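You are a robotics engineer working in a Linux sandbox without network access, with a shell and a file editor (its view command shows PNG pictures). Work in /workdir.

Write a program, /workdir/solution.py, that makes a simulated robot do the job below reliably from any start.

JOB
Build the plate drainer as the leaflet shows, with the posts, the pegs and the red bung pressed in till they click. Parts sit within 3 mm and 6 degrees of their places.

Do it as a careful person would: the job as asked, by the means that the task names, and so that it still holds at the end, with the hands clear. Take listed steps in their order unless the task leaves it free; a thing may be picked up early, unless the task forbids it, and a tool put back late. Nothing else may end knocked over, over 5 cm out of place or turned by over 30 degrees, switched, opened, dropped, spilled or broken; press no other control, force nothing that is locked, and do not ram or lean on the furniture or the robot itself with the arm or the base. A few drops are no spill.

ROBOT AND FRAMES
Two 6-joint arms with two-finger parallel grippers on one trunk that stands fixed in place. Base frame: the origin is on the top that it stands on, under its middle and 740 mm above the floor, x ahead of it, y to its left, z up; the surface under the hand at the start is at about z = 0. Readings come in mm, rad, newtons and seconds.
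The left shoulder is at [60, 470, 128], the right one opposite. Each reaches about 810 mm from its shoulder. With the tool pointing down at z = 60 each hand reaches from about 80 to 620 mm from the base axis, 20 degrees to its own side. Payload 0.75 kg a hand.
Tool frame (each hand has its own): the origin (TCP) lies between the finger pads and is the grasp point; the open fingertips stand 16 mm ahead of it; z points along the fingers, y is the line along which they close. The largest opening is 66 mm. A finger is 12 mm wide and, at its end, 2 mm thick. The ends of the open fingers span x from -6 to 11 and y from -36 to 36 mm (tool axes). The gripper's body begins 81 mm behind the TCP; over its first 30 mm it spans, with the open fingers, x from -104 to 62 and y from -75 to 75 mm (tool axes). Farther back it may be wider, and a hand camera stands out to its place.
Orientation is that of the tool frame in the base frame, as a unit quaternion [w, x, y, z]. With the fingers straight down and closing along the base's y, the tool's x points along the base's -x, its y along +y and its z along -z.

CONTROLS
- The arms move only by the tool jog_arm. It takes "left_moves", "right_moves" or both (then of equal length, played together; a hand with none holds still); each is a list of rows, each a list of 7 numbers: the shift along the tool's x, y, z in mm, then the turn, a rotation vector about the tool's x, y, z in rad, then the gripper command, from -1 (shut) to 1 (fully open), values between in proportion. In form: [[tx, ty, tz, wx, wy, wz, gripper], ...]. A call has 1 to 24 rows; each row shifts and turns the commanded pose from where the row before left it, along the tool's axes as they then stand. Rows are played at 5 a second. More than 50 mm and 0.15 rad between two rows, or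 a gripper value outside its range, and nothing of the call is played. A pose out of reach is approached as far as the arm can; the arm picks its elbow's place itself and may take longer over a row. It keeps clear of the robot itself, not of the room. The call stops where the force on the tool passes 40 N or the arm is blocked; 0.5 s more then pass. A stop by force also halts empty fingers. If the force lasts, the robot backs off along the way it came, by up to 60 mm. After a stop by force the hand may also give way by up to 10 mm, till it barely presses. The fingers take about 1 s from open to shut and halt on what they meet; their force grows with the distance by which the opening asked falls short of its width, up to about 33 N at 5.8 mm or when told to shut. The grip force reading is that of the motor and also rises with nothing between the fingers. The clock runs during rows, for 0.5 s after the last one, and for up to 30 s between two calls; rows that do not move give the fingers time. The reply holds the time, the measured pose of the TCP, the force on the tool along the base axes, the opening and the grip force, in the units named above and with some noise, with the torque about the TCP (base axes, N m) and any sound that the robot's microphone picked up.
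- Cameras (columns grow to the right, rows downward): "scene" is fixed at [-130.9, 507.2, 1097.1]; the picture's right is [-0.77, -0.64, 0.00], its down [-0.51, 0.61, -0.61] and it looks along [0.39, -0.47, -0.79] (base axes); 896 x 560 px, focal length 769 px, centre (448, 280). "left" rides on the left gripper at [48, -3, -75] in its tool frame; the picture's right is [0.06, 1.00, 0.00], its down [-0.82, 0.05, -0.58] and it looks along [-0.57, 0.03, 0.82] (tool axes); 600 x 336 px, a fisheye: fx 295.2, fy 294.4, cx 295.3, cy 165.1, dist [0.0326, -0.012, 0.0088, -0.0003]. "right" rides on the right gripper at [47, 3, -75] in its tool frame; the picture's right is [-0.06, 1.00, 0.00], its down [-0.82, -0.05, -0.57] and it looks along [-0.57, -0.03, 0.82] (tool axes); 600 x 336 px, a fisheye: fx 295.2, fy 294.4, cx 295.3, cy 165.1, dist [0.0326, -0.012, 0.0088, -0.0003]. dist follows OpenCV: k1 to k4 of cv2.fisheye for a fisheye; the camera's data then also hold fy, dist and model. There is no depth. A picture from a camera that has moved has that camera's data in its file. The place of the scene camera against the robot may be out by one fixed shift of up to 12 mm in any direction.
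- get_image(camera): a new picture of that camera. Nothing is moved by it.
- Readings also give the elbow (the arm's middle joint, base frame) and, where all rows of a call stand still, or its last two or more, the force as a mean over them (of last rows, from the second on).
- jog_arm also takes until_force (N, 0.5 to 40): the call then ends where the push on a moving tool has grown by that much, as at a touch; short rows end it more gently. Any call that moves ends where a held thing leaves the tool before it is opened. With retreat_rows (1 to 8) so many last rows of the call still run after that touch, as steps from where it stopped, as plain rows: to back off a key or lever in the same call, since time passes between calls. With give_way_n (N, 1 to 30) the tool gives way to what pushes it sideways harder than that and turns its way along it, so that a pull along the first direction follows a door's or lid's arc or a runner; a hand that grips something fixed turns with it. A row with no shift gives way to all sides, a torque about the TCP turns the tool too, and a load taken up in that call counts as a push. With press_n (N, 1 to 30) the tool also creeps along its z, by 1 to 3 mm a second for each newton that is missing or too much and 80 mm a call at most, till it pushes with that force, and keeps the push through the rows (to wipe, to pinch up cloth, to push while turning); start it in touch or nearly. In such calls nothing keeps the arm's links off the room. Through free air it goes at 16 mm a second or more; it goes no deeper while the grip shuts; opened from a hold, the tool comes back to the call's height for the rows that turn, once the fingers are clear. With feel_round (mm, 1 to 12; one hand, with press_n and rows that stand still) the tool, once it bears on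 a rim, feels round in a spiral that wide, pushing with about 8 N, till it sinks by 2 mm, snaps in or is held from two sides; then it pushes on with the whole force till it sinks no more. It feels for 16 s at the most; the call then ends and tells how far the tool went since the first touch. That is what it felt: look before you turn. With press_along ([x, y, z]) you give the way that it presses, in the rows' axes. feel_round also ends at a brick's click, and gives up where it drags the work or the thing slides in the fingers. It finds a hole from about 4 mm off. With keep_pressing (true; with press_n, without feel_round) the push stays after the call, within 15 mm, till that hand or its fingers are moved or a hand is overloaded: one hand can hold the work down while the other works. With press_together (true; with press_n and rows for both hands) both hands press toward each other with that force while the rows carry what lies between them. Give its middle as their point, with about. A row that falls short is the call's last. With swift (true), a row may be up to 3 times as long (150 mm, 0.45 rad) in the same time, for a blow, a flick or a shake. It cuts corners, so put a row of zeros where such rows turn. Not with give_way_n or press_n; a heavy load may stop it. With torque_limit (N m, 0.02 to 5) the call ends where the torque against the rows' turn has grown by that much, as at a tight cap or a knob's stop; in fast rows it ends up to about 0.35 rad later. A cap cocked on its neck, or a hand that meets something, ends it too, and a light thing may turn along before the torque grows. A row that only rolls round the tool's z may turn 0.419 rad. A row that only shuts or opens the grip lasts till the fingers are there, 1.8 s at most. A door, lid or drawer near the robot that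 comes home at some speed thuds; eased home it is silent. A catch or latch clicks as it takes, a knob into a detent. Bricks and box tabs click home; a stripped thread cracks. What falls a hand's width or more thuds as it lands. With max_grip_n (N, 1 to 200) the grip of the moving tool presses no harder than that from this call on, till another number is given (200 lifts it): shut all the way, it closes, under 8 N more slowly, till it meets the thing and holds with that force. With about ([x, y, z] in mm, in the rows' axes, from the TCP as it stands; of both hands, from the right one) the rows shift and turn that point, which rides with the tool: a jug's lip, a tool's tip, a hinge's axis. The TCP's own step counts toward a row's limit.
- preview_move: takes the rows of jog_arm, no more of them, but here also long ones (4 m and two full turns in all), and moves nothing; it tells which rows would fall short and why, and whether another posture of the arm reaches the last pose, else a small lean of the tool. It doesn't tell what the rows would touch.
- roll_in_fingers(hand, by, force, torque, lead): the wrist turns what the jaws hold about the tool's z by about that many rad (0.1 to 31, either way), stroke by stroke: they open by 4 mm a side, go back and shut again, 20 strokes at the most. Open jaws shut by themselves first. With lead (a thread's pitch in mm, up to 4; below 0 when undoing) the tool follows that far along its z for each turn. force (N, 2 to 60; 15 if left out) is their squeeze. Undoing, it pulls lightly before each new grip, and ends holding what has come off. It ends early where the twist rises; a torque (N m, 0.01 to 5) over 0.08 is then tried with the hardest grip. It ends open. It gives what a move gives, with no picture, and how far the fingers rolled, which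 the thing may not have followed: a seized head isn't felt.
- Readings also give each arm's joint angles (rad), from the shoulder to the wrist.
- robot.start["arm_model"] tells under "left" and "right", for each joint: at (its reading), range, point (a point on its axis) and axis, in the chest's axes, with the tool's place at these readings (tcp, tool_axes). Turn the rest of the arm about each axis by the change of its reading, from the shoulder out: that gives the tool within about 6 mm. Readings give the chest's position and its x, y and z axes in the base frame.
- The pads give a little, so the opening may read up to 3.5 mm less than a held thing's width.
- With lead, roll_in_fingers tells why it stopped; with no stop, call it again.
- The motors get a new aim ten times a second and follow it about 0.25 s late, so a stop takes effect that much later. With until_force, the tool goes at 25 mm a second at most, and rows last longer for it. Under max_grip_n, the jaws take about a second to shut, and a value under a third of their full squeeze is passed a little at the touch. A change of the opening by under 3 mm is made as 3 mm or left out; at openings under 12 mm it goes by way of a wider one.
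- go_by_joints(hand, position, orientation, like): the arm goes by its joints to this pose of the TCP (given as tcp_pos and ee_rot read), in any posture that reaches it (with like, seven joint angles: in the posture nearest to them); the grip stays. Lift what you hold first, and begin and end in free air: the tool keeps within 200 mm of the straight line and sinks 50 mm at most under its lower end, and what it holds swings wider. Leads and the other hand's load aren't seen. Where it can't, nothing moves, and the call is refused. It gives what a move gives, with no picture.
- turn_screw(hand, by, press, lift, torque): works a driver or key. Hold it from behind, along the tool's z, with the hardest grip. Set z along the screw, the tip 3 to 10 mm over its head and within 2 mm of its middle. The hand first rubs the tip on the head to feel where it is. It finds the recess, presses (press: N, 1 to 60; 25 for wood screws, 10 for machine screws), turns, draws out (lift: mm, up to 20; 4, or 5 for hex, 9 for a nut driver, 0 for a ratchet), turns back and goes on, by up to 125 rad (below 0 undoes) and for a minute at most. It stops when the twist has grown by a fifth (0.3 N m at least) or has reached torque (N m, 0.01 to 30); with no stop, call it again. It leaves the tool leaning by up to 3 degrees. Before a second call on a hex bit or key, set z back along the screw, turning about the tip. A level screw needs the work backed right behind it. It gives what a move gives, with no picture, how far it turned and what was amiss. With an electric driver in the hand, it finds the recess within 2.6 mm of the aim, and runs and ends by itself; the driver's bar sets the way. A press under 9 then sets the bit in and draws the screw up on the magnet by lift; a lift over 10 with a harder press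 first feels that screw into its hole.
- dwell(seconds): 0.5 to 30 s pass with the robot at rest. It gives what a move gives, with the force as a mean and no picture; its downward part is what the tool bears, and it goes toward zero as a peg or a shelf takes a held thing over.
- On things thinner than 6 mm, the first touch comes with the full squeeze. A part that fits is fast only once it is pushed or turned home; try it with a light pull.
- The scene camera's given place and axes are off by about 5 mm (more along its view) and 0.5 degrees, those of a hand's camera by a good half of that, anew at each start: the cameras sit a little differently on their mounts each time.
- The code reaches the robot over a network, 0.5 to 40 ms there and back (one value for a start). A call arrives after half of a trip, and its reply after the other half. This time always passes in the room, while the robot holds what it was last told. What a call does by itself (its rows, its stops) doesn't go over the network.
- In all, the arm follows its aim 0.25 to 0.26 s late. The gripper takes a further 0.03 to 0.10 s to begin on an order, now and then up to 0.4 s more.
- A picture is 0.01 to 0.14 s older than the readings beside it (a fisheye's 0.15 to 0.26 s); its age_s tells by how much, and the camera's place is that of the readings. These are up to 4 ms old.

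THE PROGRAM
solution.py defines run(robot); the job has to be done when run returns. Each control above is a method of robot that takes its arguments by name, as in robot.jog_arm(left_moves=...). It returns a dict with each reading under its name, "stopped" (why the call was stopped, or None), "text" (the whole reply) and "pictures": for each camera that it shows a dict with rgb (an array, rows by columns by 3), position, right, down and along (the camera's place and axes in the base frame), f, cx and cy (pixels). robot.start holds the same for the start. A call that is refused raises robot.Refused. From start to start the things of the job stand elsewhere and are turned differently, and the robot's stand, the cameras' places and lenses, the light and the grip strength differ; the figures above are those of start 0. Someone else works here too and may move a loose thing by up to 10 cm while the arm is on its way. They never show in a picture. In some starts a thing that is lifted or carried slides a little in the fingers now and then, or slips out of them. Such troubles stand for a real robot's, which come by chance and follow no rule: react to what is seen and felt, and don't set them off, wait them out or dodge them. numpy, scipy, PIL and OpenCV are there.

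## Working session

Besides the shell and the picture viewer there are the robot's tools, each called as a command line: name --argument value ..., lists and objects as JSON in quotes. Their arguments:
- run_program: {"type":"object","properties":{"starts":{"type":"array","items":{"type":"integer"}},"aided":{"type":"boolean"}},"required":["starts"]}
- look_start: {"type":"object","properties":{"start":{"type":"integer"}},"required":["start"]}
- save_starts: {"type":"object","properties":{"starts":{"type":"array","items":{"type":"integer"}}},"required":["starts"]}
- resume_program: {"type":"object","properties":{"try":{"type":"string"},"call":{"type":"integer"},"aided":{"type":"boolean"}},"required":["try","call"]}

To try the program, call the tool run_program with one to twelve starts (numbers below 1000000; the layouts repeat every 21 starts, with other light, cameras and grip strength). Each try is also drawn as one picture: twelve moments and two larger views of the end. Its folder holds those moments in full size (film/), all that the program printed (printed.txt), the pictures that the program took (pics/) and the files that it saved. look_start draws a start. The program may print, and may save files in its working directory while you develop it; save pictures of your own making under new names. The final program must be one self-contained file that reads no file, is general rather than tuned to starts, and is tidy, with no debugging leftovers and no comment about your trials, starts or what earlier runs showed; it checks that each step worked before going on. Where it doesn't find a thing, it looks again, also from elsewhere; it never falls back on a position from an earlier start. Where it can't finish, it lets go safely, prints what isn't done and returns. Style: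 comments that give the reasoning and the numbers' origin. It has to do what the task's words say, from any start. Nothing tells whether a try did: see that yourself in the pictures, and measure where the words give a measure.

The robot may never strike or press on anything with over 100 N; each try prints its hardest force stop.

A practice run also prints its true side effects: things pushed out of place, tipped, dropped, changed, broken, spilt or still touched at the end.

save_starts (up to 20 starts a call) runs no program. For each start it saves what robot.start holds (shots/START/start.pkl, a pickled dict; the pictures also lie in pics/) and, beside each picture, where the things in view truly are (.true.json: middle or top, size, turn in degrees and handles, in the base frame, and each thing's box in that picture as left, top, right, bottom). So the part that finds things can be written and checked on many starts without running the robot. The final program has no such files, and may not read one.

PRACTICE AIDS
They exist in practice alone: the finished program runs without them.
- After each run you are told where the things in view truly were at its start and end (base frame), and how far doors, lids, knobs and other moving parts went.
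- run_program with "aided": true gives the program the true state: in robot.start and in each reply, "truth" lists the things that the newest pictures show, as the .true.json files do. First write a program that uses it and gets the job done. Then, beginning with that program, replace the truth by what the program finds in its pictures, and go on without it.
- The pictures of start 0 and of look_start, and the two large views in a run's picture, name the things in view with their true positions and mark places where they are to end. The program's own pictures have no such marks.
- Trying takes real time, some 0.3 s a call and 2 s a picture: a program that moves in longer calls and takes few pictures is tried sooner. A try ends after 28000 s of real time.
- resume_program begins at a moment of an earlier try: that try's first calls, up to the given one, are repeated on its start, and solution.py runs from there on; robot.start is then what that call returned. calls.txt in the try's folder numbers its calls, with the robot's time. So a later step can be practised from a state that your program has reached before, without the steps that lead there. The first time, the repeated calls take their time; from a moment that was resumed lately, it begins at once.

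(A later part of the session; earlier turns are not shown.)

```bash
cd /workdir && cat src/60_chart.py src/70_space.py src/75_bench.py
```

```text
# ---------------------------------------------------------------------------------------------
# The chart: one Kalman filter for the errors of both arms and the places of all things.
# ---------------------------------------------------------------------------------------------

def flat(mm, degrees):
    """The covariance of a pose that stays on the table."""
    return spread((mm, mm, 0), (0, 0, degrees))


class Thing:
    """Its seat is its pose in the frame of what holds it: a hand, another thing or the table.

    A thing that is fast sits in its holder with so little play that the two are seen as one.
    """

    def __init__(self, kind, seat, holder=None):
        self.kind, self.seat, self.holder = kind, seat, holder
        self.lost = self.fast = self.taken = False

    @property
    def place(self):
        return self.seat if self.holder is None else self.holder.place @ self.seat

    @property
    def root(self):
        return self.holder.root if isinstance(self.holder, Thing) else self


class Chart:
    # What the model of an arm leaves unexplained in one picture, taken at the wrist.
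    ARM_NOISE = carry(shift(z=-100)) @ spread(0.3, 0.08) @ carry(shift(z=-100)).T

    def __init__(self, arms):
        self.slots, self.covariance = {}, np.zeros((0, 0))
        for arm in arms:
            self.enter(arm, np.diag(arm.ERRORS ** 2))

    def enter(self, key, covariance):
        """Start, or start again, the estimate for an arm or a thing."""
        if key not in self.slots:
            self.slots[key] = np.arange(len(covariance)) + len(self.covariance)
            self.covariance = np.pad(self.covariance, (0, len(covariance)))
        self.covariance[self.slots[key], :] = self.covariance[:, self.slots[key]] = 0
        self.loosen(key, covariance)

    def loosen(self, key, covariance):
        self.covariance[np.ix_(self.slots[key], self.slots[key])] += covariance

    def expect(self, photo, thing):
        """A thing's pose in the camera's frame, its slopes by the state, and the arms' own noise."""
        view = inverse(photo.camera) @ thing.place
        slopes, noise = np.zeros((6, len(self.covariance))), np.zeros((6, 6))
        link, within = thing, np.eye(4)
        while isinstance(link, Thing):
            slopes[:, self.slots[link]] = carry(inverse(within))
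            link, within = link.holder, link.seat @ within
        # A hand's camera sees what that hand holds whatever the arm's errors are.
        if link is not photo.arm:
            hands = [(photo.arm, photo.angles, -carry(inverse(photo.arm.mount @ view)))]
            hands += [(link, link.angles, carry(inverse(within)))] if link else []
            for arm, angles, lever in hands:
                slopes[:, self.slots[arm]] = lever @ arm.error_slopes(angles)
                noise += lever @ self.ARM_NOISE @ lever.T
        return view, slopes, noise + spread(0.02, 0.01)

    def doubt(self, photos, thing):
        """The joint covariance of the poses at which a thing should show in some pictures."""
        places, slopes, noises = zip(*(self.expect(photo, thing) for photo in photos))
        own = [noise + self.bias(thing.kind.shape, place) for noise, place in zip(noises, places)]
        return np.vstack(slopes) @ self.covariance @ np.vstack(slopes).T + block_diag(*own)

    def apply(self, step):
        for key, slot in self.slots.items():
            if isinstance(key, Thing):
                key.seat = key.seat @ nudge(step[slot])
            else:
                key.errors = key.errors + step[slot]

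    @staticmethod
    def bias(shape, place):
        """The error of a fit that no number of edge points averages out.

        Blur and shade make a thing seem some 0.4 mm larger or smaller all round, and so nearer
        or farther, or make one side seem so, which reads as a lean toward the camera.
        """
        sight = inverse(place)[:3, 3] - shape.middle
        share, along = 0.4 / shape.radius, np.outer(unit(sight), unit(sight))
        bias, lever = spread(0.1, 0.03), carry(shift(*shape.middle))
        bias[:3, :3] += share ** 2 * np.outer(sight, sight)
        bias[3:, 3:] += (1.5 * share) ** 2 * (np.eye(3) - along)
        return lever @ bias @ lever.T

    def absorb(self, thing, fit):
        """Update the chart by a fit. Returns False, changing nothing, if the two can't be squared."""
        error = np.linalg.inv(fit.information + np.linalg.inv(spread(300, 200))) + self.bias(thing.kind.shape, fit.place)
        before = {key: dict(vars(key)) for key in self.slots}
        step = np.zeros(len(self.covariance))
        for _ in range(3):
            view, slopes, noise = self.expect(fit.photo, thing)
            news = six_of(inverse(view) @ fit.place) + slopes @ step
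            trust = np.linalg.inv(slopes @ self.covariance @ slopes.T + noise + error)
            gain = self.covariance @ slopes.T @ trust
            change = gain @ news - step
            self.apply(change)
            step += change
            if abs(slopes @ change)[:3].max() < 1.5:
                break
        if news @ trust @ news > 60:
            for key, values in before.items():
                vars(key).update(values)
            return False
        self.covariance = self.covariance - np.einsum("ik,kj", gain, slopes @ self.covariance)
        self.covariance = (self.covariance + self.covariance.T) / 2
        return True


# ---------------------------------------------------------------------------------------------
# Planning: postures and ways that keep an arm clear of everything known.
# ---------------------------------------------------------------------------------------------

FAR, NEAR = 16.0, 2.5       # clearances: for quick moves (the tool sags by up to 10 mm), for slow ones
HANDY = 400.0               # an arm works best this far from its shoulder
STANDOFF = 60.0             # the hand comes straight at a part, and leaves it, over this distance


def strain(angles):
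    """How unhandy a posture is: a stretched arm and a straight or twisted wrist place badly."""
    return (2 * max(0.9 - angles[2], 0) + 2 * max(0.8 - angles[4], 0) + 0.4 * abs(angles[3])
            + max(abs(angles[5]) - 2.3, 0) + 2 * max(angles[2] - 2.4, 0))


def effort(a, b):
    return float(np.linalg.norm((a - b) * (1, 1, 1, 0.4, 0.5, 0.3)))


def load(opening, part=None, seat=None):
    """Balls, in the tool's frame, for the hand and what it holds."""
    balls = hand_balls(round(opening))
    return balls if part is None else np.vstack([balls, moved_balls(part.seat if seat is None else seat, part.kind.shape.balls)])


class Space:
    """A snapshot of what one arm has to keep clear of."""

    def __init__(self, arm, things, other_arm):
        self.arm, self.other_arm = arm, other_arm
        self.solids = [(thing.kind, inverse(thing.place)) for thing in things]
        bounds = np.array([thing.kind.shape.bounds for thing in things])
        self.middles = np.array([moved(thing.place, b.mean(0)) for thing, b in zip(things, bounds)])
        self.halves = np.array([abs(thing.place[:3, :3]) @ (b[1] - b[0]) / 2 for thing, b in zip(things, bounds)])

    @staticmethod
    def between(a, b):
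        return (cdist(a[:, :3], b[:, :3]) - a[:, 3:] - b[:, 3]).min()

    def gap(self, balls, least):
        """The distance from some balls to the nearest thing, or `least` if that is less."""
        outside = np.maximum(abs(balls[:, None, :3] - self.middles) - self.halves, 0)
        rough = (np.sqrt(dots(outside, outside)) - balls[:, 3:]).min(0)
        for (kind, back), distance in zip(self.solids, rough):
            if distance < least + kind.berth:
                least = kind.shape.gap(moved_balls(back, balls), least + kind.berth) - kind.berth
        return least

    def clearance(self, angles, in_hand, enough=60.0, apart=6.0):
        balls = self.arm.balls(angles, in_hand)
        links, hand = balls[:-len(in_hand)], balls[-len(in_hand):]
        # Links are drawn generously, so the hand may come right up to those of its own arm.
        own = self.between(links[:-3], hand) + 20
        # Fingertips may graze the table when they take something off it.
        table = (balls[:, 2] - balls[:, 3]).min() + NEAR + 1
        return self.gap(balls, min(enough, own, table, self.between(balls, self.other_arm) - apart))

    def stretch(self, first, last, in_hand, seed=None):
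        """The postures at both ends of a straight move, and its clearance; None if it won't do."""
        count, path, least = int(np.linalg.norm(last[:3, 3] - first[:3, 3]) / 15) + 2, [seed], FAR
        for share in np.linspace(0, 1, count):
            path.append(self.arm.solve(blend(first, last, share), path[-1]))
            if self.arm.ease(path[-1]) < 0:
                return None
            least = min(least, self.clearance(path[-1], in_hand, least))
            if least < NEAR:
                return None
        return path[1], path[-1], least

    def room(self, angles, in_hand):
        """The clearance on a journey. Small things on the table aren't charted, so the hand stays over
        them; and the robot guards the other arm by its own readings, which are up to 20 mm out."""
        hand = moved_balls(self.arm.true_pose(angles), in_hand)
        return min(self.clearance(angles, in_hand, apart=25), (hand[:, 2] - hand[:, 3]).min() - 25)

    def passable(self, a, b, in_hand, want):
        """Whether the joints may run straight from a to b; tight ends must widen out on the way."""
        ends = [self.room(angles, in_hand) - 1.5 for angles in (a, b)]
        probes = np.array([self.arm.balls(angles, in_hand)[:, :3] for angles in np.linspace(a, b, 5)])
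        length = 4 * np.linalg.norm(np.diff(probes, axis=0), axis=2).max() + 1e-6
        gone = 0.0
        while gone < length:
            need = min(want - 1.5, ends[0] + 0.1 * gone, ends[1] + 0.1 * (length - gone))
            spare = self.room(a + (b - a) * gone / length, in_hand) - need
            if spare < 0:
                return False
            gone += max(spare, 8)
        return True

    def route(self, goal, in_hand, want):
        """A way to a posture, or None. Ways grow from both ends till they meet: first through
        higher and drawn-in postures, then through random ones near those reached so far."""
        start, arm, random = self.arm.angles, self.arm, np.random.default_rng(0)
        if self.passable(start, goal, in_hand, want):
            return [goal]
        anchors, trees = [start, goal, (start + goal) / 2], ([[start]], [[goal]])
        vias = [arm.solve(shift(z=rise) @ arm.true_pose(q), q) for q in anchors for rise in (50, 110, 170)]
        vias += [q - np.array([0, lean, 0, 0, 0, 0]) for q in anchors for lean in (0.15, 0.35)]
        vias = sorted((q for q in vias if q is not None), key=lambda q: effort(start, q) + effort(q, goal))
        strays = (tree[random.integers(len(tree))][-1] + random.normal((0, -0.1, -0.1, 0, 0, 0), 0.25)
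                  for tree in trees * 150)
        for via in chain(vias, strays):
            if arm.ease(via) < 0 or self.room(via, in_hand) < want:
                continue
            for tree in trees:
                for way in sorted(tree, key=lambda way: effort(way[-1], via))[:3]:
                    if self.passable(way[-1], via, in_hand, want):
                        tree.append(way + [via])
                        break
            if all(tree[-1][-1] is via for tree in trees):
                return self.shortened(trees[0][-1] + trees[1][-1][-2::-1], in_hand, want)
        return None

    def shortened(self, way, in_hand, want):
        """A way's postures after its first, less those that can be cut out."""
        if len(way) == 1:
            return []
        skip = next((i for i in range(len(way) - 1, 1, -1) if self.passable(way[0], way[i], in_hand, want)), 1)
        return [way[skip]] + self.shortened(way[skip:], in_hand, want)

    def visits(self, frame, kind, grasp, seat, rise, count=5):
        """Ways to have a hand at a part that stands at `frame`: (cost, turn), the best first.

        The open hand must be able to come and go along its fingers, and the shut one to carry the
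        part, which has the pose `seat` in the hand, straight up or down over `rise`.
        """
        postures = [(self.arm.posture(frame @ turn @ inverse(seat)), turn) for turn in kind.turns]
        postures = sorted((p for p in postures if self.arm.ease(p[0]) > -0.25), key=lambda p: strain(p[0]))
        found, shut = [], load(grasp.width)
        for rough, turn in postures:
            tool = frame @ turn @ inverse(seat)
            coming = self.stretch(tool, tool @ shift(z=-STANDOFF), load(grasp.opening), rough)
            lifting = coming and self.stretch(tool, shift(z=rise) @ tool, shut, coming[0])
            if lifting:
                found.append((strain(coming[0]) + 4 / min(coming[2], lifting[2]), turn))
                if len(found) == count:
                    break
        return sorted(found, key=lambda visit: visit[0])


# ---------------------------------------------------------------------------------------------
# The bench: both arms, the things found so far, and looking at them.
# ---------------------------------------------------------------------------------------------

class Bench:
    # The line of sight, in the camera's frame, through the middle of the band above the fingers.
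    SIGHT = unit((0, -0.3, 1))

    def __init__(self, robot):
        self.left, self.right = self.arms = Arm(robot, "left"), Arm(robot, "right")
        self.chart, self.things = Chart(self.arms), [Thing(TRUNK, np.eye(4))]

    def add(self, kind, seat, doubt, holder=None):
        thing = Thing(kind, seat, holder)
        self.things.append(thing)
        self.chart.enter(thing, doubt)
        return thing

    @property
    def known(self):
        return [thing for thing in self.things if not thing.root.lost]

    def all(self, kind):
        return [thing for thing in self.things if thing.kind is kind]

    def contents(self, holder):
        return [thing for thing in self.things if thing.holder is holder]

    def other(self, arm):
        return self.right if arm is self.left else self.left

    def load(self, arm):
        return load(max(arm.gap, arm.opening), *self.contents(arm))

    def space(self, arm, *skip, other_angles=None, other_gap=None):
        other = self.other(arm)
        # A holder that is lost can't be far, so its last place is still kept clear of.
        things = [thing for thing in self.things if thing not in skip and thing.holder is not arm
                  and (not thing.root.lost or self.contents(thing.root))]
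        angles = other.angles if other_angles is None else other_angles
        return Space(arm, things, other.balls(angles, load(other_gap or other.gap)))

    def travel(self, arm, goal):
        """Go to a posture, round whatever is in the way."""
        for want, speed in ((FAR, 200), (FAR / 2, 60)) if arm.ease(goal) > -0.09 else ():
            route = self.space(arm).route(goal, self.load(arm), want)
            if route:
                return arm.follow(route, speed)
        raise Trouble(f"the {arm.side} arm finds no free way")

    def parking(self, arm):
        """A posture high on an arm's own side, out of the other's way."""
        side = 1 if arm is self.left else -1
        return arm.solve(pose((290, side * 370, 270), pointing(-side * 25)))

    def park(self, arm):
        if effort(arm.angles, self.parking(arm)) > 0.1:
            self.travel(arm, self.parking(arm))

    def viewpoints(self, arm, target, distance, pitches=(-10, 10, 28, 45), rolls=(0,), berth=0.0):
        """Postures from which a point is in plain view, the nearest first."""
        space, in_hand, options = self.space(arm), self.load(arm) if self.contents(arm) else load(OPEN), []
        for yaw, pitch, roll in product(range(-180, 180, 20), pitches, rolls):
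            axes = pointing(yaw, pitch, roll)
            tool = pose(target - axes @ moved(arm.mount, self.SIGHT * distance), axes)
            rough = arm.posture(tool)
            if arm.ease(rough) > 0:
                options.append((effort(arm.angles, rough) + strain(rough) + abs(pitch - 10) / 100, tool, rough))
        for _, tool, rough in sorted(options, key=lambda option: option[0]):
            angles = arm.solve(tool, rough)
            if arm.ease(angles) > 0 and space.clearance(angles, in_hand, FAR + 4) > FAR + 3:
                if space.between(arm.balls(angles, in_hand), space.other_arm) > berth:
                    yield angles

    def look_from(self, arm, postures):
        """Go to one of the first few postures, and there open an empty hand out of its camera's way."""
        for angles in islice(postures, 3):
            with suppress(Trouble):
                self.travel(arm, angles)
                if arm.opening < OPEN and not self.contents(arm):
                    arm.open_to(OPEN)
                return True
        return False

    def whole(self, thing):
        """A thing's shape with all that is fast in it, and the things that this stands for."""
        shape, members = thing.kind.shape, [member for member in self.contents(thing) if member.fast]
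        for member in members:
            shape = shape.plus(member.kind.shape, member.seat)
        return shape, [thing] + members

    def in_front(self, photo, members):
        """Everything else that may hide edges in a picture, the other arm included."""
        back, other, body = inverse(photo.camera), self.other(photo.arm), Shape()
        balls = other.balls(other.angles, load(other.gap))
        body.bars = np.c_[balls[:, :3] - balls[:, 3:] * Z, balls[:, :3] + balls[:, 3:] * Z, balls[:, 3] + 1]
        return [(body, back)] + [(thing.kind.shape, back @ thing.place) for thing in self.known if thing not in members]

    def measure(self, thing, photos):
        """Fits of a thing, one for each of the pictures that have enough of it in view."""
        (shape, members), enough = self.whole(thing), max(20, len(thing.kind.shape.samples) / 16)
        views = [View(photo, shape, inverse(photo.camera) @ thing.place, self.in_front(photo, members)) for photo in photos]
        views = [view for view in views if len(view.points) >= 0.7 * enough]
        fits = match(views, self.chart.doubt([view.photo for view in views], thing)) if views else []
        return [fit for fit in fits if fit.count >= enough]

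    def accept(self, thing, fits, least):
        """Correct the chart by those fits that have so much support. Returns {photo: whether it showed the thing}."""
        return {fit.photo: fit.support >= least and self.chart.absorb(thing, fit) for fit in fits}

    def see(self, thing, photo, least=0.5):
        return any(self.accept(thing, self.measure(thing, [photo]), least).values())
```

```bash
cd /workdir && cat src/77_survey.py
```

```text
# ---------------------------------------------------------------------------------------------
# The survey: finding the things, the walls and the arms' errors.
# ---------------------------------------------------------------------------------------------

class Cloud:
    """Where in the space round a spot a paint is, going by (photo, stain) pairs."""

    SIZE, CELL = np.array([120, 120, 54]), 3.0

    def __init__(self, spot, stains):
        self.corner, volume = np.r_[spot[:2] - self.CELL * self.SIZE[:2] / 2, -2 * self.CELL], 0
        self.cells = self.corner + self.CELL * (np.indices(self.SIZE).reshape(3, -1).T + 0.5)
        for photo, stain in stains:
            back = inverse(photo.camera)[None]
            volume += stain[photo.cells(back[:, :3, :3], back[:, :3, 3], self.cells, 2, (0, 0), photo.size // 2)][0]
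        # One picture alone stains a whole cone of space; the cube favours what several agree on.
        volume = np.pad(((volume / len(stains)) ** 3).reshape(self.SIZE)[1:-1, 1:-1, 1:-1], 1)
        self.maps = {blur: gaussian_filter(volume, blur) for blur in (0.7, 1.5, 3)}

    def search(self, shape, attitude, free):
        """(score, pose, doubt) for poses that put a shape into the paint, the best first. They differ
        from `attitude` only in the `free` ones of a nudge's six numbers."""
        random, ways = np.random.default_rng(0), np.eye(6)[list(free)] * (100, 100, 100, 1, 1, 1)
        points, weights = moved(attitude, random.choice(shape.balls[:, :3], 48)), self.maps[0.7].ravel() ** 4 + 1e-30
        quaternions = random.normal(size=(len(ways) ** 2 * 800, 4)) * np.r_[ways[:, 3:].sum(0), 1]
        turns = Rotation.from_quat(quaternions)
        shifts = random.choice(self.cells, len(turns), p=weights / weights.sum()) - turns.apply(random.choice(points, len(turns)))

        def scores(draws, blur):
            nudges = draws @ ways
            at = points @ Rotation.from_rotvec(nudges[:, 3:]).as_matrix().transpose(0, 2, 1) + nudges[:, None, :3]
            return self.maps[blur][tuple(np.clip((at - self.corner) // self.CELL, 0, self.SIZE - 1).astype(int).T)].mean(0)

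        apart, sizes = min(0.45 * shape.radius, 25), np.repeat([100, shape.radius], 3)[list(free)]
        best = climb(np.c_[shifts / 100, turns.as_rotvec()][:, list(free)], scores, sizes,
                     [(3, 0, apart, 40)] + [(3, 9, apart, 30)] * 3 + [(1.5, 5, apart, 20)] * 3 + [(0.7, 2, apart, 12)] * 3)
        lever = carry(inverse(attitude)) @ ways.T / sizes * np.where(sizes == 100, 5, apart / 2)
        return [(score, nudge(draw @ ways) @ attitude, lever @ lever.T) for score, draw in zip(scores(best, 0.7), best)]


class Surveyor(Bench):
    # High over the table and between the shoulders, where nothing that stands on it can be met:
    # the tool's position, then its yaw and pitch. Together they show all that the arms can reach.
    OVERVIEWS = {"right": [((200, -240, 290), (10, -22)), ((270, -240, 310), (5, -3)), ((330, -250, 340), (0, 13)),
                           ((290, -330, 320), (-75, 5)), ((250, -130, 300), (70, 0))],
                 "left": [((200, 160, 270), (-10, -20)), ((260, 150, 290), (-5, -2)), ((320, 150, 320), (0, 14)),
                          ((290, 260, 310), (60, 8)), ((260, 100, 300), (-75, 5))]}
    NOWHERE = shift(x=-1000)        # where things are charted till they are found

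    def overview(self, swing=0.0):
        photos = []
        for arm in self.right, self.left:
            self.park(self.other(arm))
            for position, (yaw, pitch) in self.OVERVIEWS[arm.side]:
                with suppress(Trouble):
                    self.travel(arm, arm.solve(pose(position, pointing(yaw + swing, pitch))))
                    photos.append(arm.photograph())
        return photos

    def close_up(self, arm, point, distance, unlike=(), rolls=(0,)):
        """A picture of a point from a posture unlike some earlier pictures', or None."""
        self.park(self.other(arm))
        fresh = (angles for angles in self.viewpoints(arm, point, distance, rolls=rolls)
                 if all(photo.arm is not arm or np.linalg.norm((angles - photo.angles) * (1, 1, 1, 1, 1, 0.5)) > 0.75
                        for photo in unlike))
        return arm.photograph() if self.look_from(arm, fresh) else None

    def arm_by(self, point):
        """The arm to look at a point with: an empty one, and of those the nearer."""
        return min(self.arms, key=lambda arm: (len(self.contents(arm)), abs(arm.chain.points[0, 1] - point[1])))

    def sightings(self, thing, photos):
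        """Where the paints of a thing, or of what it holds, suggest that it stands: (photo, pose)."""
        shape, members = self.whole(thing)
        bodies, (low, high) = {}, shape.bounds + [[-12], [12]]
        for member in members:
            if member.kind.paint:
                points = moved(inverse(thing.place) @ member.place, member.kind.painted)
                bodies[member.kind.paint] = np.vstack([bodies.get(member.kind.paint, points[:0]), points])
        corners = np.array([(low[0], low[1], 0), (high[0], low[1], 0), (high[0], high[1], 0), (low[0], high[1], 0)])
        halo = np.vstack([Shape.between(a, b, sum(high[:2] - low[:2]) / 14)[0] for a, b in zip(corners, np.roll(corners, 1, 0))])
        swing = 0.25 if thing.kind is LEAFLET else np.pi       # a leaflet faces its reader
        found = [(score, photo, place) for photo in photos
                 for score, place in photo.scan(inverse(photo.camera), bodies, halo, photo.arm.wood, swing)]
        kept = []
        for score, photo, place in sorted(found, key=lambda sighting: -sighting[0]):
            # One spot may show in many pictures, and is not to crowd out the others.
            if score > 0.1 and self.vacant(thing, place) and sum(np.linalg.norm((place - p)[:2, 3]) < 30 for _, p in kept) < 5:
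                kept.append((photo, place))
        return kept[:8]

    def vacant(self, thing, place):
        """Whether a thing could stand at a place, going by the others known."""
        middle = np.array([[*moved(place, thing.kind.shape.middle)[:2], 3, 0]])
        return all(other.kind.shape.gap(moved_balls(inverse(other.place), middle), 9) > 8
                   for other in self.known if other.root is not thing)

    def find(self, thing, photos):
        """Look for a thing anywhere on the table in some pictures, and chart it."""
        def put(place, mm, degrees):
            thing.seat = on_table(*place[:2, 3], heading(place))
            self.chart.enter(thing, flat(mm, degrees))

        # A small part shows few clear edges from afar, and is confirmed from close by anyway.
        candidates, last, least = [], thing.seat, 0.42 if thing.kind.grasps else 0.5
        for photo, place in self.sightings(thing, photos):
            # Paint alone doesn't tell which way round these stand.
            for turn in {BASE: (0, 180), BLOCK: (0, 180), CADDY: (0, 30, 60, 90, 120, 150)}.get(thing.kind, (0,)):
                put(place @ spin(Z, turn * DEG), 8, 10 if thing.kind is CADDY else 5)
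                candidates += [fit for fit in self.measure(thing, [photo]) if fit.support > least]
            if any(fit.support > 0.7 and fit.count >= 60 for fit in candidates):
                break
        for fit in sorted(candidates, key=lambda candidate: -candidate.merit):
            put(fit.photo.camera @ fit.place, 100, 30)
            if self.chart.absorb(thing, fit):
                for other in photos:
                    if other is not fit.photo:
                        self.see(thing, other)
                thing.lost = False
                return True
        thing.seat = last
        return False

    def find_room(self, photos):
        """The table ends where its wood gives way to the paler walls along a whole line."""
        xs, ys = np.arange(180, 1000, 3.0), np.arange(400, -900, -3.0)
        grid, blueness = np.dstack(np.meshgrid(xs, ys, 0, indexing="ij")), np.full((len(xs), len(ys)), np.nan)
        for photo in photos:
            seen = moved(inverse(photo.camera), grid)
            pixels = photo.project(seen).astype(np.float32)
            tint = cv2.remap(photo.tints[..., 0], pixels, None, cv2.INTER_LINEAR) - photo.arm.wood[0]
            # A spot that looks like wood from anywhere is wood; from elsewhere it may be hidden.
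            blueness = np.fmin(blueness, np.where(photo.shows(pixels) & (np.linalg.norm(seen, axis=2) < 750), tint, np.nan))

        def edge(lines, places):
            level = np.array([np.nanpercentile(line, 12) if np.isfinite(line).sum() > 40 else np.nan
                              for line in np.clip(lines, -0.03, 0.2)])
            steps = [level[i + 2:i + 12].min() - level[i - 8:i - 1].max() for i in range(8, len(level) - 12)]
            return places[8 + np.nanargmax(steps)]

        beyond_arm = ys < self.right.chain.points[0, 1]
        right = edge(blueness.T[beyond_arm], ys[beyond_arm])
        room = self.add(ROOM, on_table(edge(blueness[:, ys > right], xs), right, 0), flat(5, 1.5))
        for photo in photos:
            self.see(room, photo, 0.3)

    def find_leaflets(self, photos):
        """A leaflet's printed lines look like its side edges, so all the pictures together say where those are."""
        for leaflet in self.expect(LEAFLET), self.expect(LEAFLET):
            places = [place @ shift(y=y) for _, place in self.sightings(leaflet, photos) for y in (-100, 0, 100)]
            guesses = [(place, spread((8, 30, 0), (0, 0, 3))) for place in places
                       if all(np.linalg.norm((place - other.place)[:2, 3]) > 433 for other in self.known if other.kind is LEAFLET)]
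            leaflet.lost = not (guesses and self.rummage(leaflet, photos, guesses))

    def expect(self, kind):
        """Chart a thing that has yet to be found, with what comes packed in it."""
        thing = self.add(kind, self.NOWHERE, flat(100, 30))
        thing.lost = True
        for part, seat in PACKED.get(kind, ()):
            self.add(part, seat, spread(0.2, 0.3), thing).fast = True
        return thing

    def heaps(self, part, photos, spot):
        """Rough (pose, doubt) pairs for a part that may lie any way up near a spot, going by its paint."""
        paint, shape = part.kind.paint or GREY, part.kind.shape
        # Light and shade make any colourless or blue thing look like any other, and a leaflet pictures all the parts.
        alike = (None, BLACK, GREY, WHITE, BLUE) if paint in (BLACK, GREY, WHITE) else (paint,)
        unlike = [thing for thing in self.known
                  if thing.kind in PACKED or (thing.kind is not LEAFLET and thing.kind.paint not in alike)]
        cloud = Cloud(spot, [(photo, photo.stain(paint, photo.arm.wood, self.in_front(photo, unlike))) for photo in photos])
        found = [heap for rest in part.kind.rests for heap in cloud.search(shape, rest, [0, 1, 5])]
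        found += [heap for heap in cloud.search(shape, shift(*-shape.middle), range(6))
                  if moved(heap[1], shape.balls[:, :3])[:, 2].min() > -12][:8]      # nothing lies inside the table
        best = max(score for score, _, _ in found)
        return [(place, doubt) for score, place, doubt in found if score > max(0.15, 0.6 * best)]

    def rummage(self, thing, photos, guesses):
        """Chart a thing at whichever of some (pose, doubt) pairs the edges in several pictures agree
        on best. Returns whether they agree well."""
        def put(place, doubt):
            thing.seat = place
            self.chart.enter(thing, doubt)

        def odds(guess):
            put(*guess)
            fits = self.measure(thing, photos)
            # Each direction in which the pose is free adds merit by chance.
            return sum(fit.merit for fit in fits) - 3 * np.linalg.matrix_rank(guess[1])

        best = max(guesses, key=odds)
        if thing.kind.grasps:
            # Paint and outline are much the same for a part that is turned over: try those ways too.
            put(*best)
            fit = max(self.measure(thing, photos), key=lambda fit: fit.merit, default=None)
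            place = fit.photo.camera @ fit.place if fit else best[0]
            best = max([best] + [(place @ turn, spread(4, 5)) for turn in thing.kind.overturns], key=odds)
        put(*best)
        return sum(self.accept(thing, self.measure(thing, photos), 0.45).values()) >= 2

    def circle(self, point, distances):
        """Pictures of a point from several sides."""
        photos = []
        for distance in distances:
            photo = self.close_up(self.arm_by(point), point, distance, photos, (-15, 0, 15))
            photos += [photo] * (photo is not None)
        return photos

    def trace_part(self, part, spot):
        """Look for a part near a spot, and again from closer to where it seems to be."""
        for distances in (330, 300, 360, 280), (230, 260, 200, 240):
            photos = self.circle(spot, distances)
            guesses = self.heaps(part, photos, spot) if len(photos) > 1 else []
            if not guesses:
                return False
            sure, spot = self.rummage(part, photos, guesses), moved(part.place, part.kind.shape.middle)
        return sure

    def trace_holder(self, holder, spot, last):
        photos = self.circle(spot, (330, 300, 360, 280))
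        guesses = [(last @ spin(Z, turn * DEG), flat(45, 10)) for turn in (0, 25, -25)]
        near = np.linalg.norm(last[:3, 3] - spot) < 100
        return ((near and self.rummage(holder, photos, guesses)) or self.find(holder, photos)) and self.confirm(holder, photos)

    def hunt(self, thing):
        """Look for a thing that is lost: round its last place, if it had one, then everywhere."""
        last, middle = thing.place, moved(thing.place, thing.kind.shape.middle)
        spots = [np.array([x, y, 30.0]) for x in (140, 340, 540) for y in range(300, -600, -200)]
        if middle[0] > -500:
            spots = [np.r_[middle[:2], 30]] + sorted(spots, key=lambda spot: np.linalg.norm(spot - middle))
        for spot in spots:
            thing.lost = True
            if self.trace_part(thing, spot) if thing.kind.grasps else self.trace_holder(thing, spot, last):
                thing.lost = False
                return self.square(thing)
        thing.seat, thing.lost = last, True
        raise Missing(f"the {thing.kind.name} can't be found")

    def square(self, thing):
        """Of the poses in which a thing looks the same, chart the handiest: a rail face up, a rod's y level."""
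        turn, up = IDENTITY, thing.place[2, :3]
        if thing.kind in (LONG_RAIL, SHORT_RAIL) and up[2] < 0:
            turn = shift(z=2 * thing.kind.shape.middle[2]) @ spin(X, np.pi)
        elif len(thing.kind.turns) > 2:
            turn = spin(Z, np.arctan2(up[1], up[0]))
        thing.seat = thing.seat @ turn
        self.chart.enter(thing, spread(2, 2))

    def confirm(self, thing, unlike=()):
        """Check from close by that a thing is where the chart has it, and what it seemed."""
        photos, middle = list(unlike), moved(thing.place, self.whole(thing)[0].middle)
        for distance in (240, 300, 200):
            photo = self.close_up(self.arm_by(middle), middle, distance, photos)
            if photo and self.see(thing, photo, 0.52):
                return True
            photos += [photo] * (photo is not None)
        return False

    def calibrate(self, base):
        """Pictures of the base from varied postures pin down the errors of each arm."""
        for arm, further in (self.left, 40), (self.right, 0):
            photos = []
            for x, distance in (0, 290), (-40, 260), (40, 300), (0, 240):
                point = moved(base.place, (x if arm is self.right else -60, 0, 16))
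                photo = self.close_up(arm, point, distance + further, photos, rolls=(-22, 0, 22))
                if photo and self.see(base, photo):
                    photos.append(photo)

    def survey(self):
        for arm in self.arms:
            arm.find_fingers()
        base = self.expect(BASE)
        for swing in (0, 20, -20):
            photos = self.overview(swing)
            if self.find(base, photos):
                break
        else:
            raise Trouble("the base can't be found")
        self.find_room(photos)
        self.find_leaflets(photos)
        for kind in (STAND, BLOCK, CADDY, BUNG, LONG_RAIL, LONG_RAIL, SHORT_RAIL, SHORT_RAIL):
            self.find(self.expect(kind), photos)
        self.calibrate(base)
        for thing in self.things:
            if thing.holder is None and thing.kind not in (TRUNK, ROOM, LEAFLET, BASE) and (thing.lost or not self.confirm(thing)):
                with suppress(Missing):
                    self.hunt(thing)
        return base
```

```bash
cd /workdir && cat src/80_handling.py
```

```text
# ---------------------------------------------------------------------------------------------
# Handling: taking a part, fitting it and pressing it home.
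# ---------------------------------------------------------------------------------------------

class Seat:
    """Where a part belongs: a pose on a holder, `depth` mm below its mouth and `throat` mm below its narrows."""

    def __init__(self, kind, holder, where, depth, throat=None):
        self.kind, self.holder, self.where, self.depth, self.throat = kind, holder, where, depth, throat or depth

    @property
    def place(self):
        return self.holder.place @ self.where

    def misfit(self, part):
        """How far the part's tips are from their places, sideways and upward, and its tilt."""
        off = inverse(self.place) @ part.place
        tips = min((moved(off @ turn, self.kind.tips) - self.kind.tips for turn in self.kind.turns),
                   key=lambda miss: abs(miss).max())
        return np.hypot(tips[:, 0], tips[:, 1]).max(), tips[:, 2].max(), tilt(off)


class Handler(Surveyor):
    CLEAR = 20.0                # parts are carried this far above what they stand in
    PADS = [(PAD_X, 0, 10)]     # the point of the hand that a grasp has to get right

    def __init__(self, robot):
        super().__init__(robot)
        # The (arm, grasp) last chosen, and those that were in use when the present step went wrong.
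        self.hold, self.setbacks = None, []

    def jostle(self, thing, mm):
        """Allow for a thing that stands on a level face having been pushed a little."""
        lever = carry(pose(axes=thing.place[:3, :3].T))
        self.chart.loosen(thing, lever @ flat(mm, mm / 3) @ lever.T)

    @staticmethod
    def slip(part, mm):
        """The covariance of a held part's sliding between the pads, and turning about its grasp."""
        lever = carry(inverse(part.seat) @ shift(PAD_X, 0, 8))
        # A round wire rolls between the pads, and a box that hangs by its thin wall squeezes them askew.
        about_x = 1.5 if part.kind is HOOP or part.holder.grasp.width < 3 else 0.15
        return lever @ spread(np.array([1, 0.1, 1]) * mm, np.array([about_x, 1.5, 0.15]) * mm) @ lever.T

    def track(self, thing, photos):
        """Measure a thing and what it stands in, which may have been pushed. Returns those that showed."""
        root = thing.root
        # The wider the search, the likelier a fit by chance, so the more support is asked for.
        for mm, least in (1.5, 0.45), (10, 0.55):
            if root.holder:
                self.chart.loosen(root, self.slip(root, mm / 2))
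            else:
                self.jostle(root, mm)
            shown = {each: self.accept(each, self.measure(each, photos), least) for each in dict.fromkeys([root, thing])}
            found = {each for each, verdicts in shown.items() if any(verdicts.values())}
            if found or not any(shown.values()):
                break
        return found

    def verify(self, thing):
        """A poor view proves nothing, so a thing counts as lost only after a look from close by."""
        if thing.root.holder:
            raise Trouble(f"the {thing.kind.name} does not show in the hand")
        if not self.confirm(thing):
            self.lose(thing, "is not where it was seen")

    @staticmethod
    def lose(thing, how):
        thing.holder, thing.seat, thing.lost, thing.fast = None, thing.place, True, False
        raise Trouble(f"the {thing.kind.name} {how}")

    def holds(self, arm, part, place, rise, grasps):
        """Those of the grasps that work on the part if it stands at a place: {grasp: (cost, turn)}.
        One that has led to trouble three times is left out, so that another gets its chance."""
        space, found = self.space(arm, part, other_angles=self.parking(self.other(arm))), {}
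        for grasp in (grasp for grasp in grasps if self.setbacks.count((arm, grasp)) < 3):
            for cost, turn in space.visits(place, part.kind, grasp, inverse(grasp.tool), rise)[:1]:
                found[grasp] = grasp.cost + cost, turn
        return found

    def rise(self, part):
        """How far a part has to be lifted to be clear of what it stands in or lies among."""
        if isinstance(part.holder, Thing):
            return self.CLEAR + {HOOP: 28, DIVIDER: 20 if part.holder.kind is STAND else 82}.get(part.kind, 20)
        balls = moved_balls(part.place, part.kind.shape.balls)
        space = Space(self.right, [thing for thing in self.known if thing is not part and not thing.kind.berth], None)
        return self.CLEAR + max([10] + [up for up in range(10, 130, 5) if space.gap(balls + (0, 0, up, 0), 4) < 4])

    def reach_for(self, arm, part, grasp, turn):
        """Bring the open hand to a grasp on a part, which is measured anew from close by."""
        def goal(back):
            return part.place @ turn @ grasp.tool @ shift(z=-back)

        arm.open_to(grasp.opening)
        for _ in range(3):
            self.travel(arm, arm.solve(goal(STANDOFF)))
            if not self.track(part, [arm.photograph()]):
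                self.verify(part.root)
                self.park(self.other(arm))
                arm.open_to(grasp.opening)
                self.travel(arm, arm.solve(goal(STANDOFF)))
            if np.linalg.norm(pose_error(goal(STANDOFF), arm.place)[:3]) < 8:
                break
        arm.go(goal(18), speed=100)
        for back, within in zip((9, 3.5, 0.5, 0, 0, 0, 0), (1.2, 1.2, 1.2, 1.2, 2.5, 2.5, 2.5)):
            arm.creep(goal(back), self.PADS)
            # Free steps read 8 N at most, so beyond that a fingertip has met the table or the part.
            if back < 1 and arm.push > 11:
                arm.relieve(arm.place)
                break
            if np.linalg.norm(moved(arm.place, self.PADS) - moved(goal(0), self.PADS)) < within:
                break
        return six_of(inverse(goal(0)) @ arm.place)

    @staticmethod
    def grips(arm):
        """Whether the fingers are shut on the part. The pads give, so the gap reads up to 3.5 mm less."""
        return max(arm.grasp.width - 4.5, 0.7) < arm.gap < arm.grasp.width + 2.5

    def pick(self, arm, part, grasp, turn):
        """Take a part from where it stands, or from the other hand."""
        other, source, rise = self.other(arm), part.root, self.rise(part)
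        handed, self.hold, arm.grasp = part.holder is other, (arm, grasp), grasp
        if not handed:
            self.park(other)
        miss = self.reach_for(arm, part, grasp, turn)
        arm.open_to(0)
        if not self.grips(arm):
            self.withdraw(arm)
            self.chart.loosen(part, spread(1.5, 2))
            self.verify(part)
            raise Trouble(f"the {part.kind.name} did not come between the fingers")
        # The pads centre and square the part, but leave it as it was in their own plane.
        part.holder, part.seat = arm, inverse(grasp.tool @ nudge(miss * (1, 0, 1, 0, 1, 0)))
        part.fast, part.taken = False, True
        self.chart.enter(part, spread(0.5, 0.7) + self.slip(part, 1.5))
        if handed:
            self.withdraw(other)
            self.park(other)
        else:
            arm.go(shift(z=rise) @ arm.place, speed=60)
        if source is not part:
            self.jostle(source, 2)

    @staticmethod
    def withdraw(arm):
        """Let go, and draw back along the fingers as far as the arm's reach allows."""
        arm.open_to(arm.grasp.opening)
        goals = [arm.place @ shift(z=-back) for back in (STANDOFF, 40, 20)]
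        arm.go(next((goal for goal in goals if arm.ease(arm.solve(goal, arm.angles)) > -0.08), goals[-1]), speed=80)

    def watch(self, part, unlike=()):
        """Put the free hand where its camera best tells the places of the held part's tips."""
        arm, watcher = part.holder, self.other(part.holder)
        alike = self.all(LEAFLET) + self.all(ROOM) if part.kind.paint == WHITE else []

        def promise(photo):
            back = inverse(photo.camera)
            return photo.promise(part.kind.shape, back @ part.place, self.in_front(photo, [part]),
                                 [(thing.kind.shape, back @ thing.place) for thing in alike])

        # A hand sees what it holds foreshortened and in its own shadow, so that counts for little.
        known = np.linalg.inv(spread(0.5, 0.7) + self.slip(part, 3)) + 0.02 * promise(arm.imagine(arm.angles, arm.gap))
        levers = np.vstack([carry(shift(*-tip))[:3] / np.c_[[*part.kind.play, 3]] for tip in part.kind.tips])

        def blur(angles):
            photo = watcher.imagine(angles, OPEN)
            view = inverse(photo.camera) @ part.place
            error = np.linalg.inv(0.3 * promise(photo) + np.linalg.inv(spread(50, 50)))
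            error = np.linalg.inv(known + np.linalg.inv(error + Chart.bias(part.kind.shape, view)))
            return np.trace(levers @ error @ levers.T) * 10 ** sum(effort(angles, old) < 0.4 for old in unlike)

        middle = moved(part.place, np.minimum(part.kind.shape.middle, 25))
        options = [angles for distance in (190, 250, 330, 440)
                   for angles in islice(self.viewpoints(watcher, middle, distance, (25, 40, 52, 64), berth=45), 0, 28, 2)]
        self.look_from(watcher, sorted(options, key=blur))
        return watcher.angles

    def sight(self, part, photos, slip):
        """Measure a held part that has slid by about `slip` mm, or more if the pictures don't agree with that.
        Returns {photo: whether it showed the part}."""
        trials = []
        for mm in (slip, 5, 10):
            self.chart.loosen(part, self.slip(part, mm))
            fits = self.measure(part, photos)
            # The wider the search, the more merit comes by chance.
            trials.append((sum(fit.merit for fit in fits) - mm / 2, fits, self.chart.covariance.copy()))
            if mm > slip and all(fit.support > 0.5 for fit in max(trials, key=lambda trial: trial[0])[1]):
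                break
        _, fits, self.chart.covariance = max(trials, key=lambda trial: trial[0])
        return self.accept(part, fits, 0.45)

    def line_up(self, part, seat, goal, viewpoints):
        """Bring the held part to a pose over its seat, by both cameras."""
        arm, there = part.holder, False
        if seat.holder.holder:
            self.jostle(seat.holder, 0.5)
        for _ in range(4):
            self.check_grip(part)
            photos = [self.other(arm).photograph(), arm.photograph()]
            there, seen = self.track(seat.holder, photos) or there, self.sight(part, photos, 1)
            if not (there and seen.get(photos[0])):
                viewpoints.append(self.watch(part, viewpoints))
                continue
            tips = moved(part.seat, part.kind.tips)
            if abs(moved(arm.place, tips) - moved(goal(), tips))[:, :2].max() < 4:
                break
            arm.go(goal(), speed=60)
        if not there:
            self.lose(seat.holder.root, "is not where it was seen")

    def lower(self, part, goal, seat, stop):
        """Lead the part's tips into a seat and on to `stop`. Returns where they got to, in the part's axes.

        All steps go downward, so that the joints' friction, and with it the force read in free
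        air, stays the same from one to the next: up to 4.5 N, while a touch reads 5.5 N or more.
        """
        arm, tips = part.holder, moved(part.seat, part.kind.tips)

        def miss():
            return moved(inverse(goal(0) @ part.seat) @ arm.place, tips) - part.kind.tips

        arm.prime(goal(seat.depth))
        for above in (13, 9, 6.5, 4.5, 3.2, 2.2, 1.5):
            if above < miss()[:, 2].mean() - seat.depth - 1 or above < 5:
                arm.creep(goal(seat.depth + above), tips)
            if (above < 5 and abs(miss()[:, :2]).max() < 0.5) or (above < 7 and arm.push > 6):
                break
        height = min(miss()[:, 2].mean(), seat.depth + 3)
        while height > stop:
            free, height = miss().mean(0), max(height - (2 if height > seat.throat - 2 else 6), stop)
            arm.creep(goal(height), tips)
            now = miss().mean(0)
            # The wrist is soft: a part that bears on the rim is pushed aside before much force shows.
            if part.kind.slender and now[2] > seat.throat - 10 and (arm.push > 5.5 or np.hypot(*now[:2]) > 3):
                return np.r_[free[:2], seat.depth]
            if arm.push > 6 and height > stop:
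                # A chamfer may yet lead it in; aiming deeper instead would push it aside.
                self.press(arm, 12, 2.5)
                height = miss()[:, 2].mean()
                if now[2] - height < 1.2 or arm.clicked:
                    return np.r_[free[:2], now[2]]
        return miss().mean(0)

    @staticmethod
    def press(arm, most, travel):
        """Push down till a click, till so many newtons, or till the tool has sunk by `travel`."""
        reference = arm.place
        for _ in range(12):
            if arm.clicked or arm.push > most - 1 or reference[2, 3] - arm.place[2, 3] > travel:
                break
            arm.bear_down(reference, min(6, most + 1 - arm.push))
        arm.relieve(reference)

    @staticmethod
    def likeliest(misses, play):
        """Where to aim. The pictures are good to about 0.8 mm, and the spots round a miss are less
        likely; but the arm's steps scatter as much, so one miss proves little."""
        spots = np.mgrid[-4:4.1:0.2, -4:4.1:0.2].transpose(1, 2, 0)
        odds = 1 / (1 + dots(spots, spots) / 4) ** 3
        for miss in misses:
            odds *= 1 - 0.75 * np.exp(-(((spots - miss) / play) ** 4).sum(2))
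        return spots.reshape(-1, 2)[cv2.GaussianBlur(odds, (0, 0), 0.8 / 0.2).argmax()]

    def way_in(self, part, seat):
        """Which way round the held part is best brought to a seat, or None if the hand can't get there."""
        arm = part.holder
        space = self.space(arm, other_angles=self.parking(self.other(arm)))
        visits = space.visits(seat.place, part.kind, arm.grasp, part.seat, seat.depth + self.CLEAR)
        return visits[0][1] if visits else None

    def fit(self, part, seat, turn):
        """Put the held part into its seat and let go of it. Returns whether it clicked."""
        arm, kind, misses, aim = part.holder, part.kind, [], np.zeros(2)

        def goal(height=seat.depth + 14):
            return seat.place @ turn @ shift(*aim, height) @ inverse(part.seat)

        self.park(self.other(arm))
        self.travel(arm, arm.solve(goal(seat.depth + self.CLEAR)))
        viewpoints, arm.clicked = [], False
        for attempt in range(12):
            if attempt % 3 == 0:
                viewpoints.append(self.watch(part, viewpoints))
            aim = self.likeliest(misses, kind.play)
            self.line_up(part, seat, goal, viewpoints)
            try:
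                *aside, height = self.lower(part, goal, seat, min(6, seat.depth - 3) if kind.presses else -1.5)
                misses.append(aim + aside)
                if height < max(seat.throat - 4, 8):
                    self.press(arm, *((33, 13) if kind.presses else (12, height - 0.7)))
                    # A part can also swing aside in the fingers, which the readings wouldn't tell.
                    if arm.clicked or self.shows_in(part, seat, seat.depth - 3 if kind.presses else 4, viewpoints):
                        break
            except Trouble:
                self.check_grip(part)
            arm.go(shift(z=goal(seat.depth + 16)[2, 3] - arm.place[2, 3]) @ arm.place, speed=60)
            self.chart.loosen(part, self.slip(part, 1.5))
        else:
            raise Trouble(f"the {kind.name} does not go in")
        part.holder, part.seat = seat.holder, seat.where @ turn
        self.chart.enter(part, spread(0.2, 0.3) if arm.clicked else spread((0.7, 0.7, 3), 1.2))
        self.withdraw(arm)
        return arm.clicked

    def shows_in(self, part, seat, height, viewpoints):
        """Whether both cameras now show the held part in line with its seat, and at most so high above it."""
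        for looks_left in (2, 1, 0):
            photos = [self.other(part.holder).photograph(), part.holder.photograph()]
            self.track(seat.holder, photos)
            seen, (aside, above, _) = self.sight(part, photos, 2), seat.misfit(part)
            # Beside a socket a tip is 10 mm off or more, beside the divider's groove 6 mm.
            if aside > 2 + 2 * min(part.kind.play) or above > height:
                break
            if seen and all(seen.values()):
                return True
            if looks_left:
                viewpoints.append(self.watch(part, viewpoints))
        return False

    def check_grip(self, part):
        """If the fingers shut on nothing, chart the part as lost and give up the step."""
        part.holder.open_to(0)
        if part.holder.gap < 0.7:
            self.lose(part, "slipped out of the fingers")

    def set_down(self, part, place):
        """Put the held part on the table and let go of it."""
        arm = part.holder

        def goal(height):
            return shift(z=height) @ place @ inverse(part.seat)

        self.travel(arm, arm.solve(goal(self.CLEAR + 10)))
        self.sight(part, [arm.photograph()], 1)
        arm.go(goal(14), speed=60)
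        for height in (9, 6, 3.5, 1.5, 0, -1.5, -3):
            arm.creep(goal(height), self.PADS)
            if height < 6 and arm.push > 5.5:
                break
        part.holder, part.seat = None, part.place
        if part.kind.stands and tilt(part.place) < 10 * DEG:
            part.seat = on_table(*part.place[:2, 3], heading(part.place))
        else:
            part.lost = True        # there is no telling how it will come to rest
        self.chart.enter(part, flat(2, 3))
        self.withdraw(arm)

    def press_home(self, part):
        """Bear on a part that stands in its socket with the fingers' ends. Returns whether it clicked."""
        options = [(cost, arm, grasp, turn) for arm in self.arms
                   for grasp, (cost, turn) in self.holds(arm, part, part.place, 0, part.kind.presses).items()]
        if not options:
            raise Trouble(f"the {part.kind.name} can't be reached to be pressed")
        _, arm, arm.grasp, turn = min(options, key=lambda option: option[0])
        self.park(self.other(arm))
        self.reach_for(arm, part, arm.grasp, turn)
        arm.open_to(0)
        arm.clicked = False
        with suppress(Trouble):
            self.press(arm, 36, 16)
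        self.withdraw(arm)
        return arm.clicked

    def inspect(self, part, seat):
        """Measure a part that has been let go of against its seat."""
        if part not in self.track(part, [arm.photograph() for arm in self.arms]):
            self.chart.loosen(part, spread(2, 4))
            self.verify(part)
        return seat.misfit(part)
```

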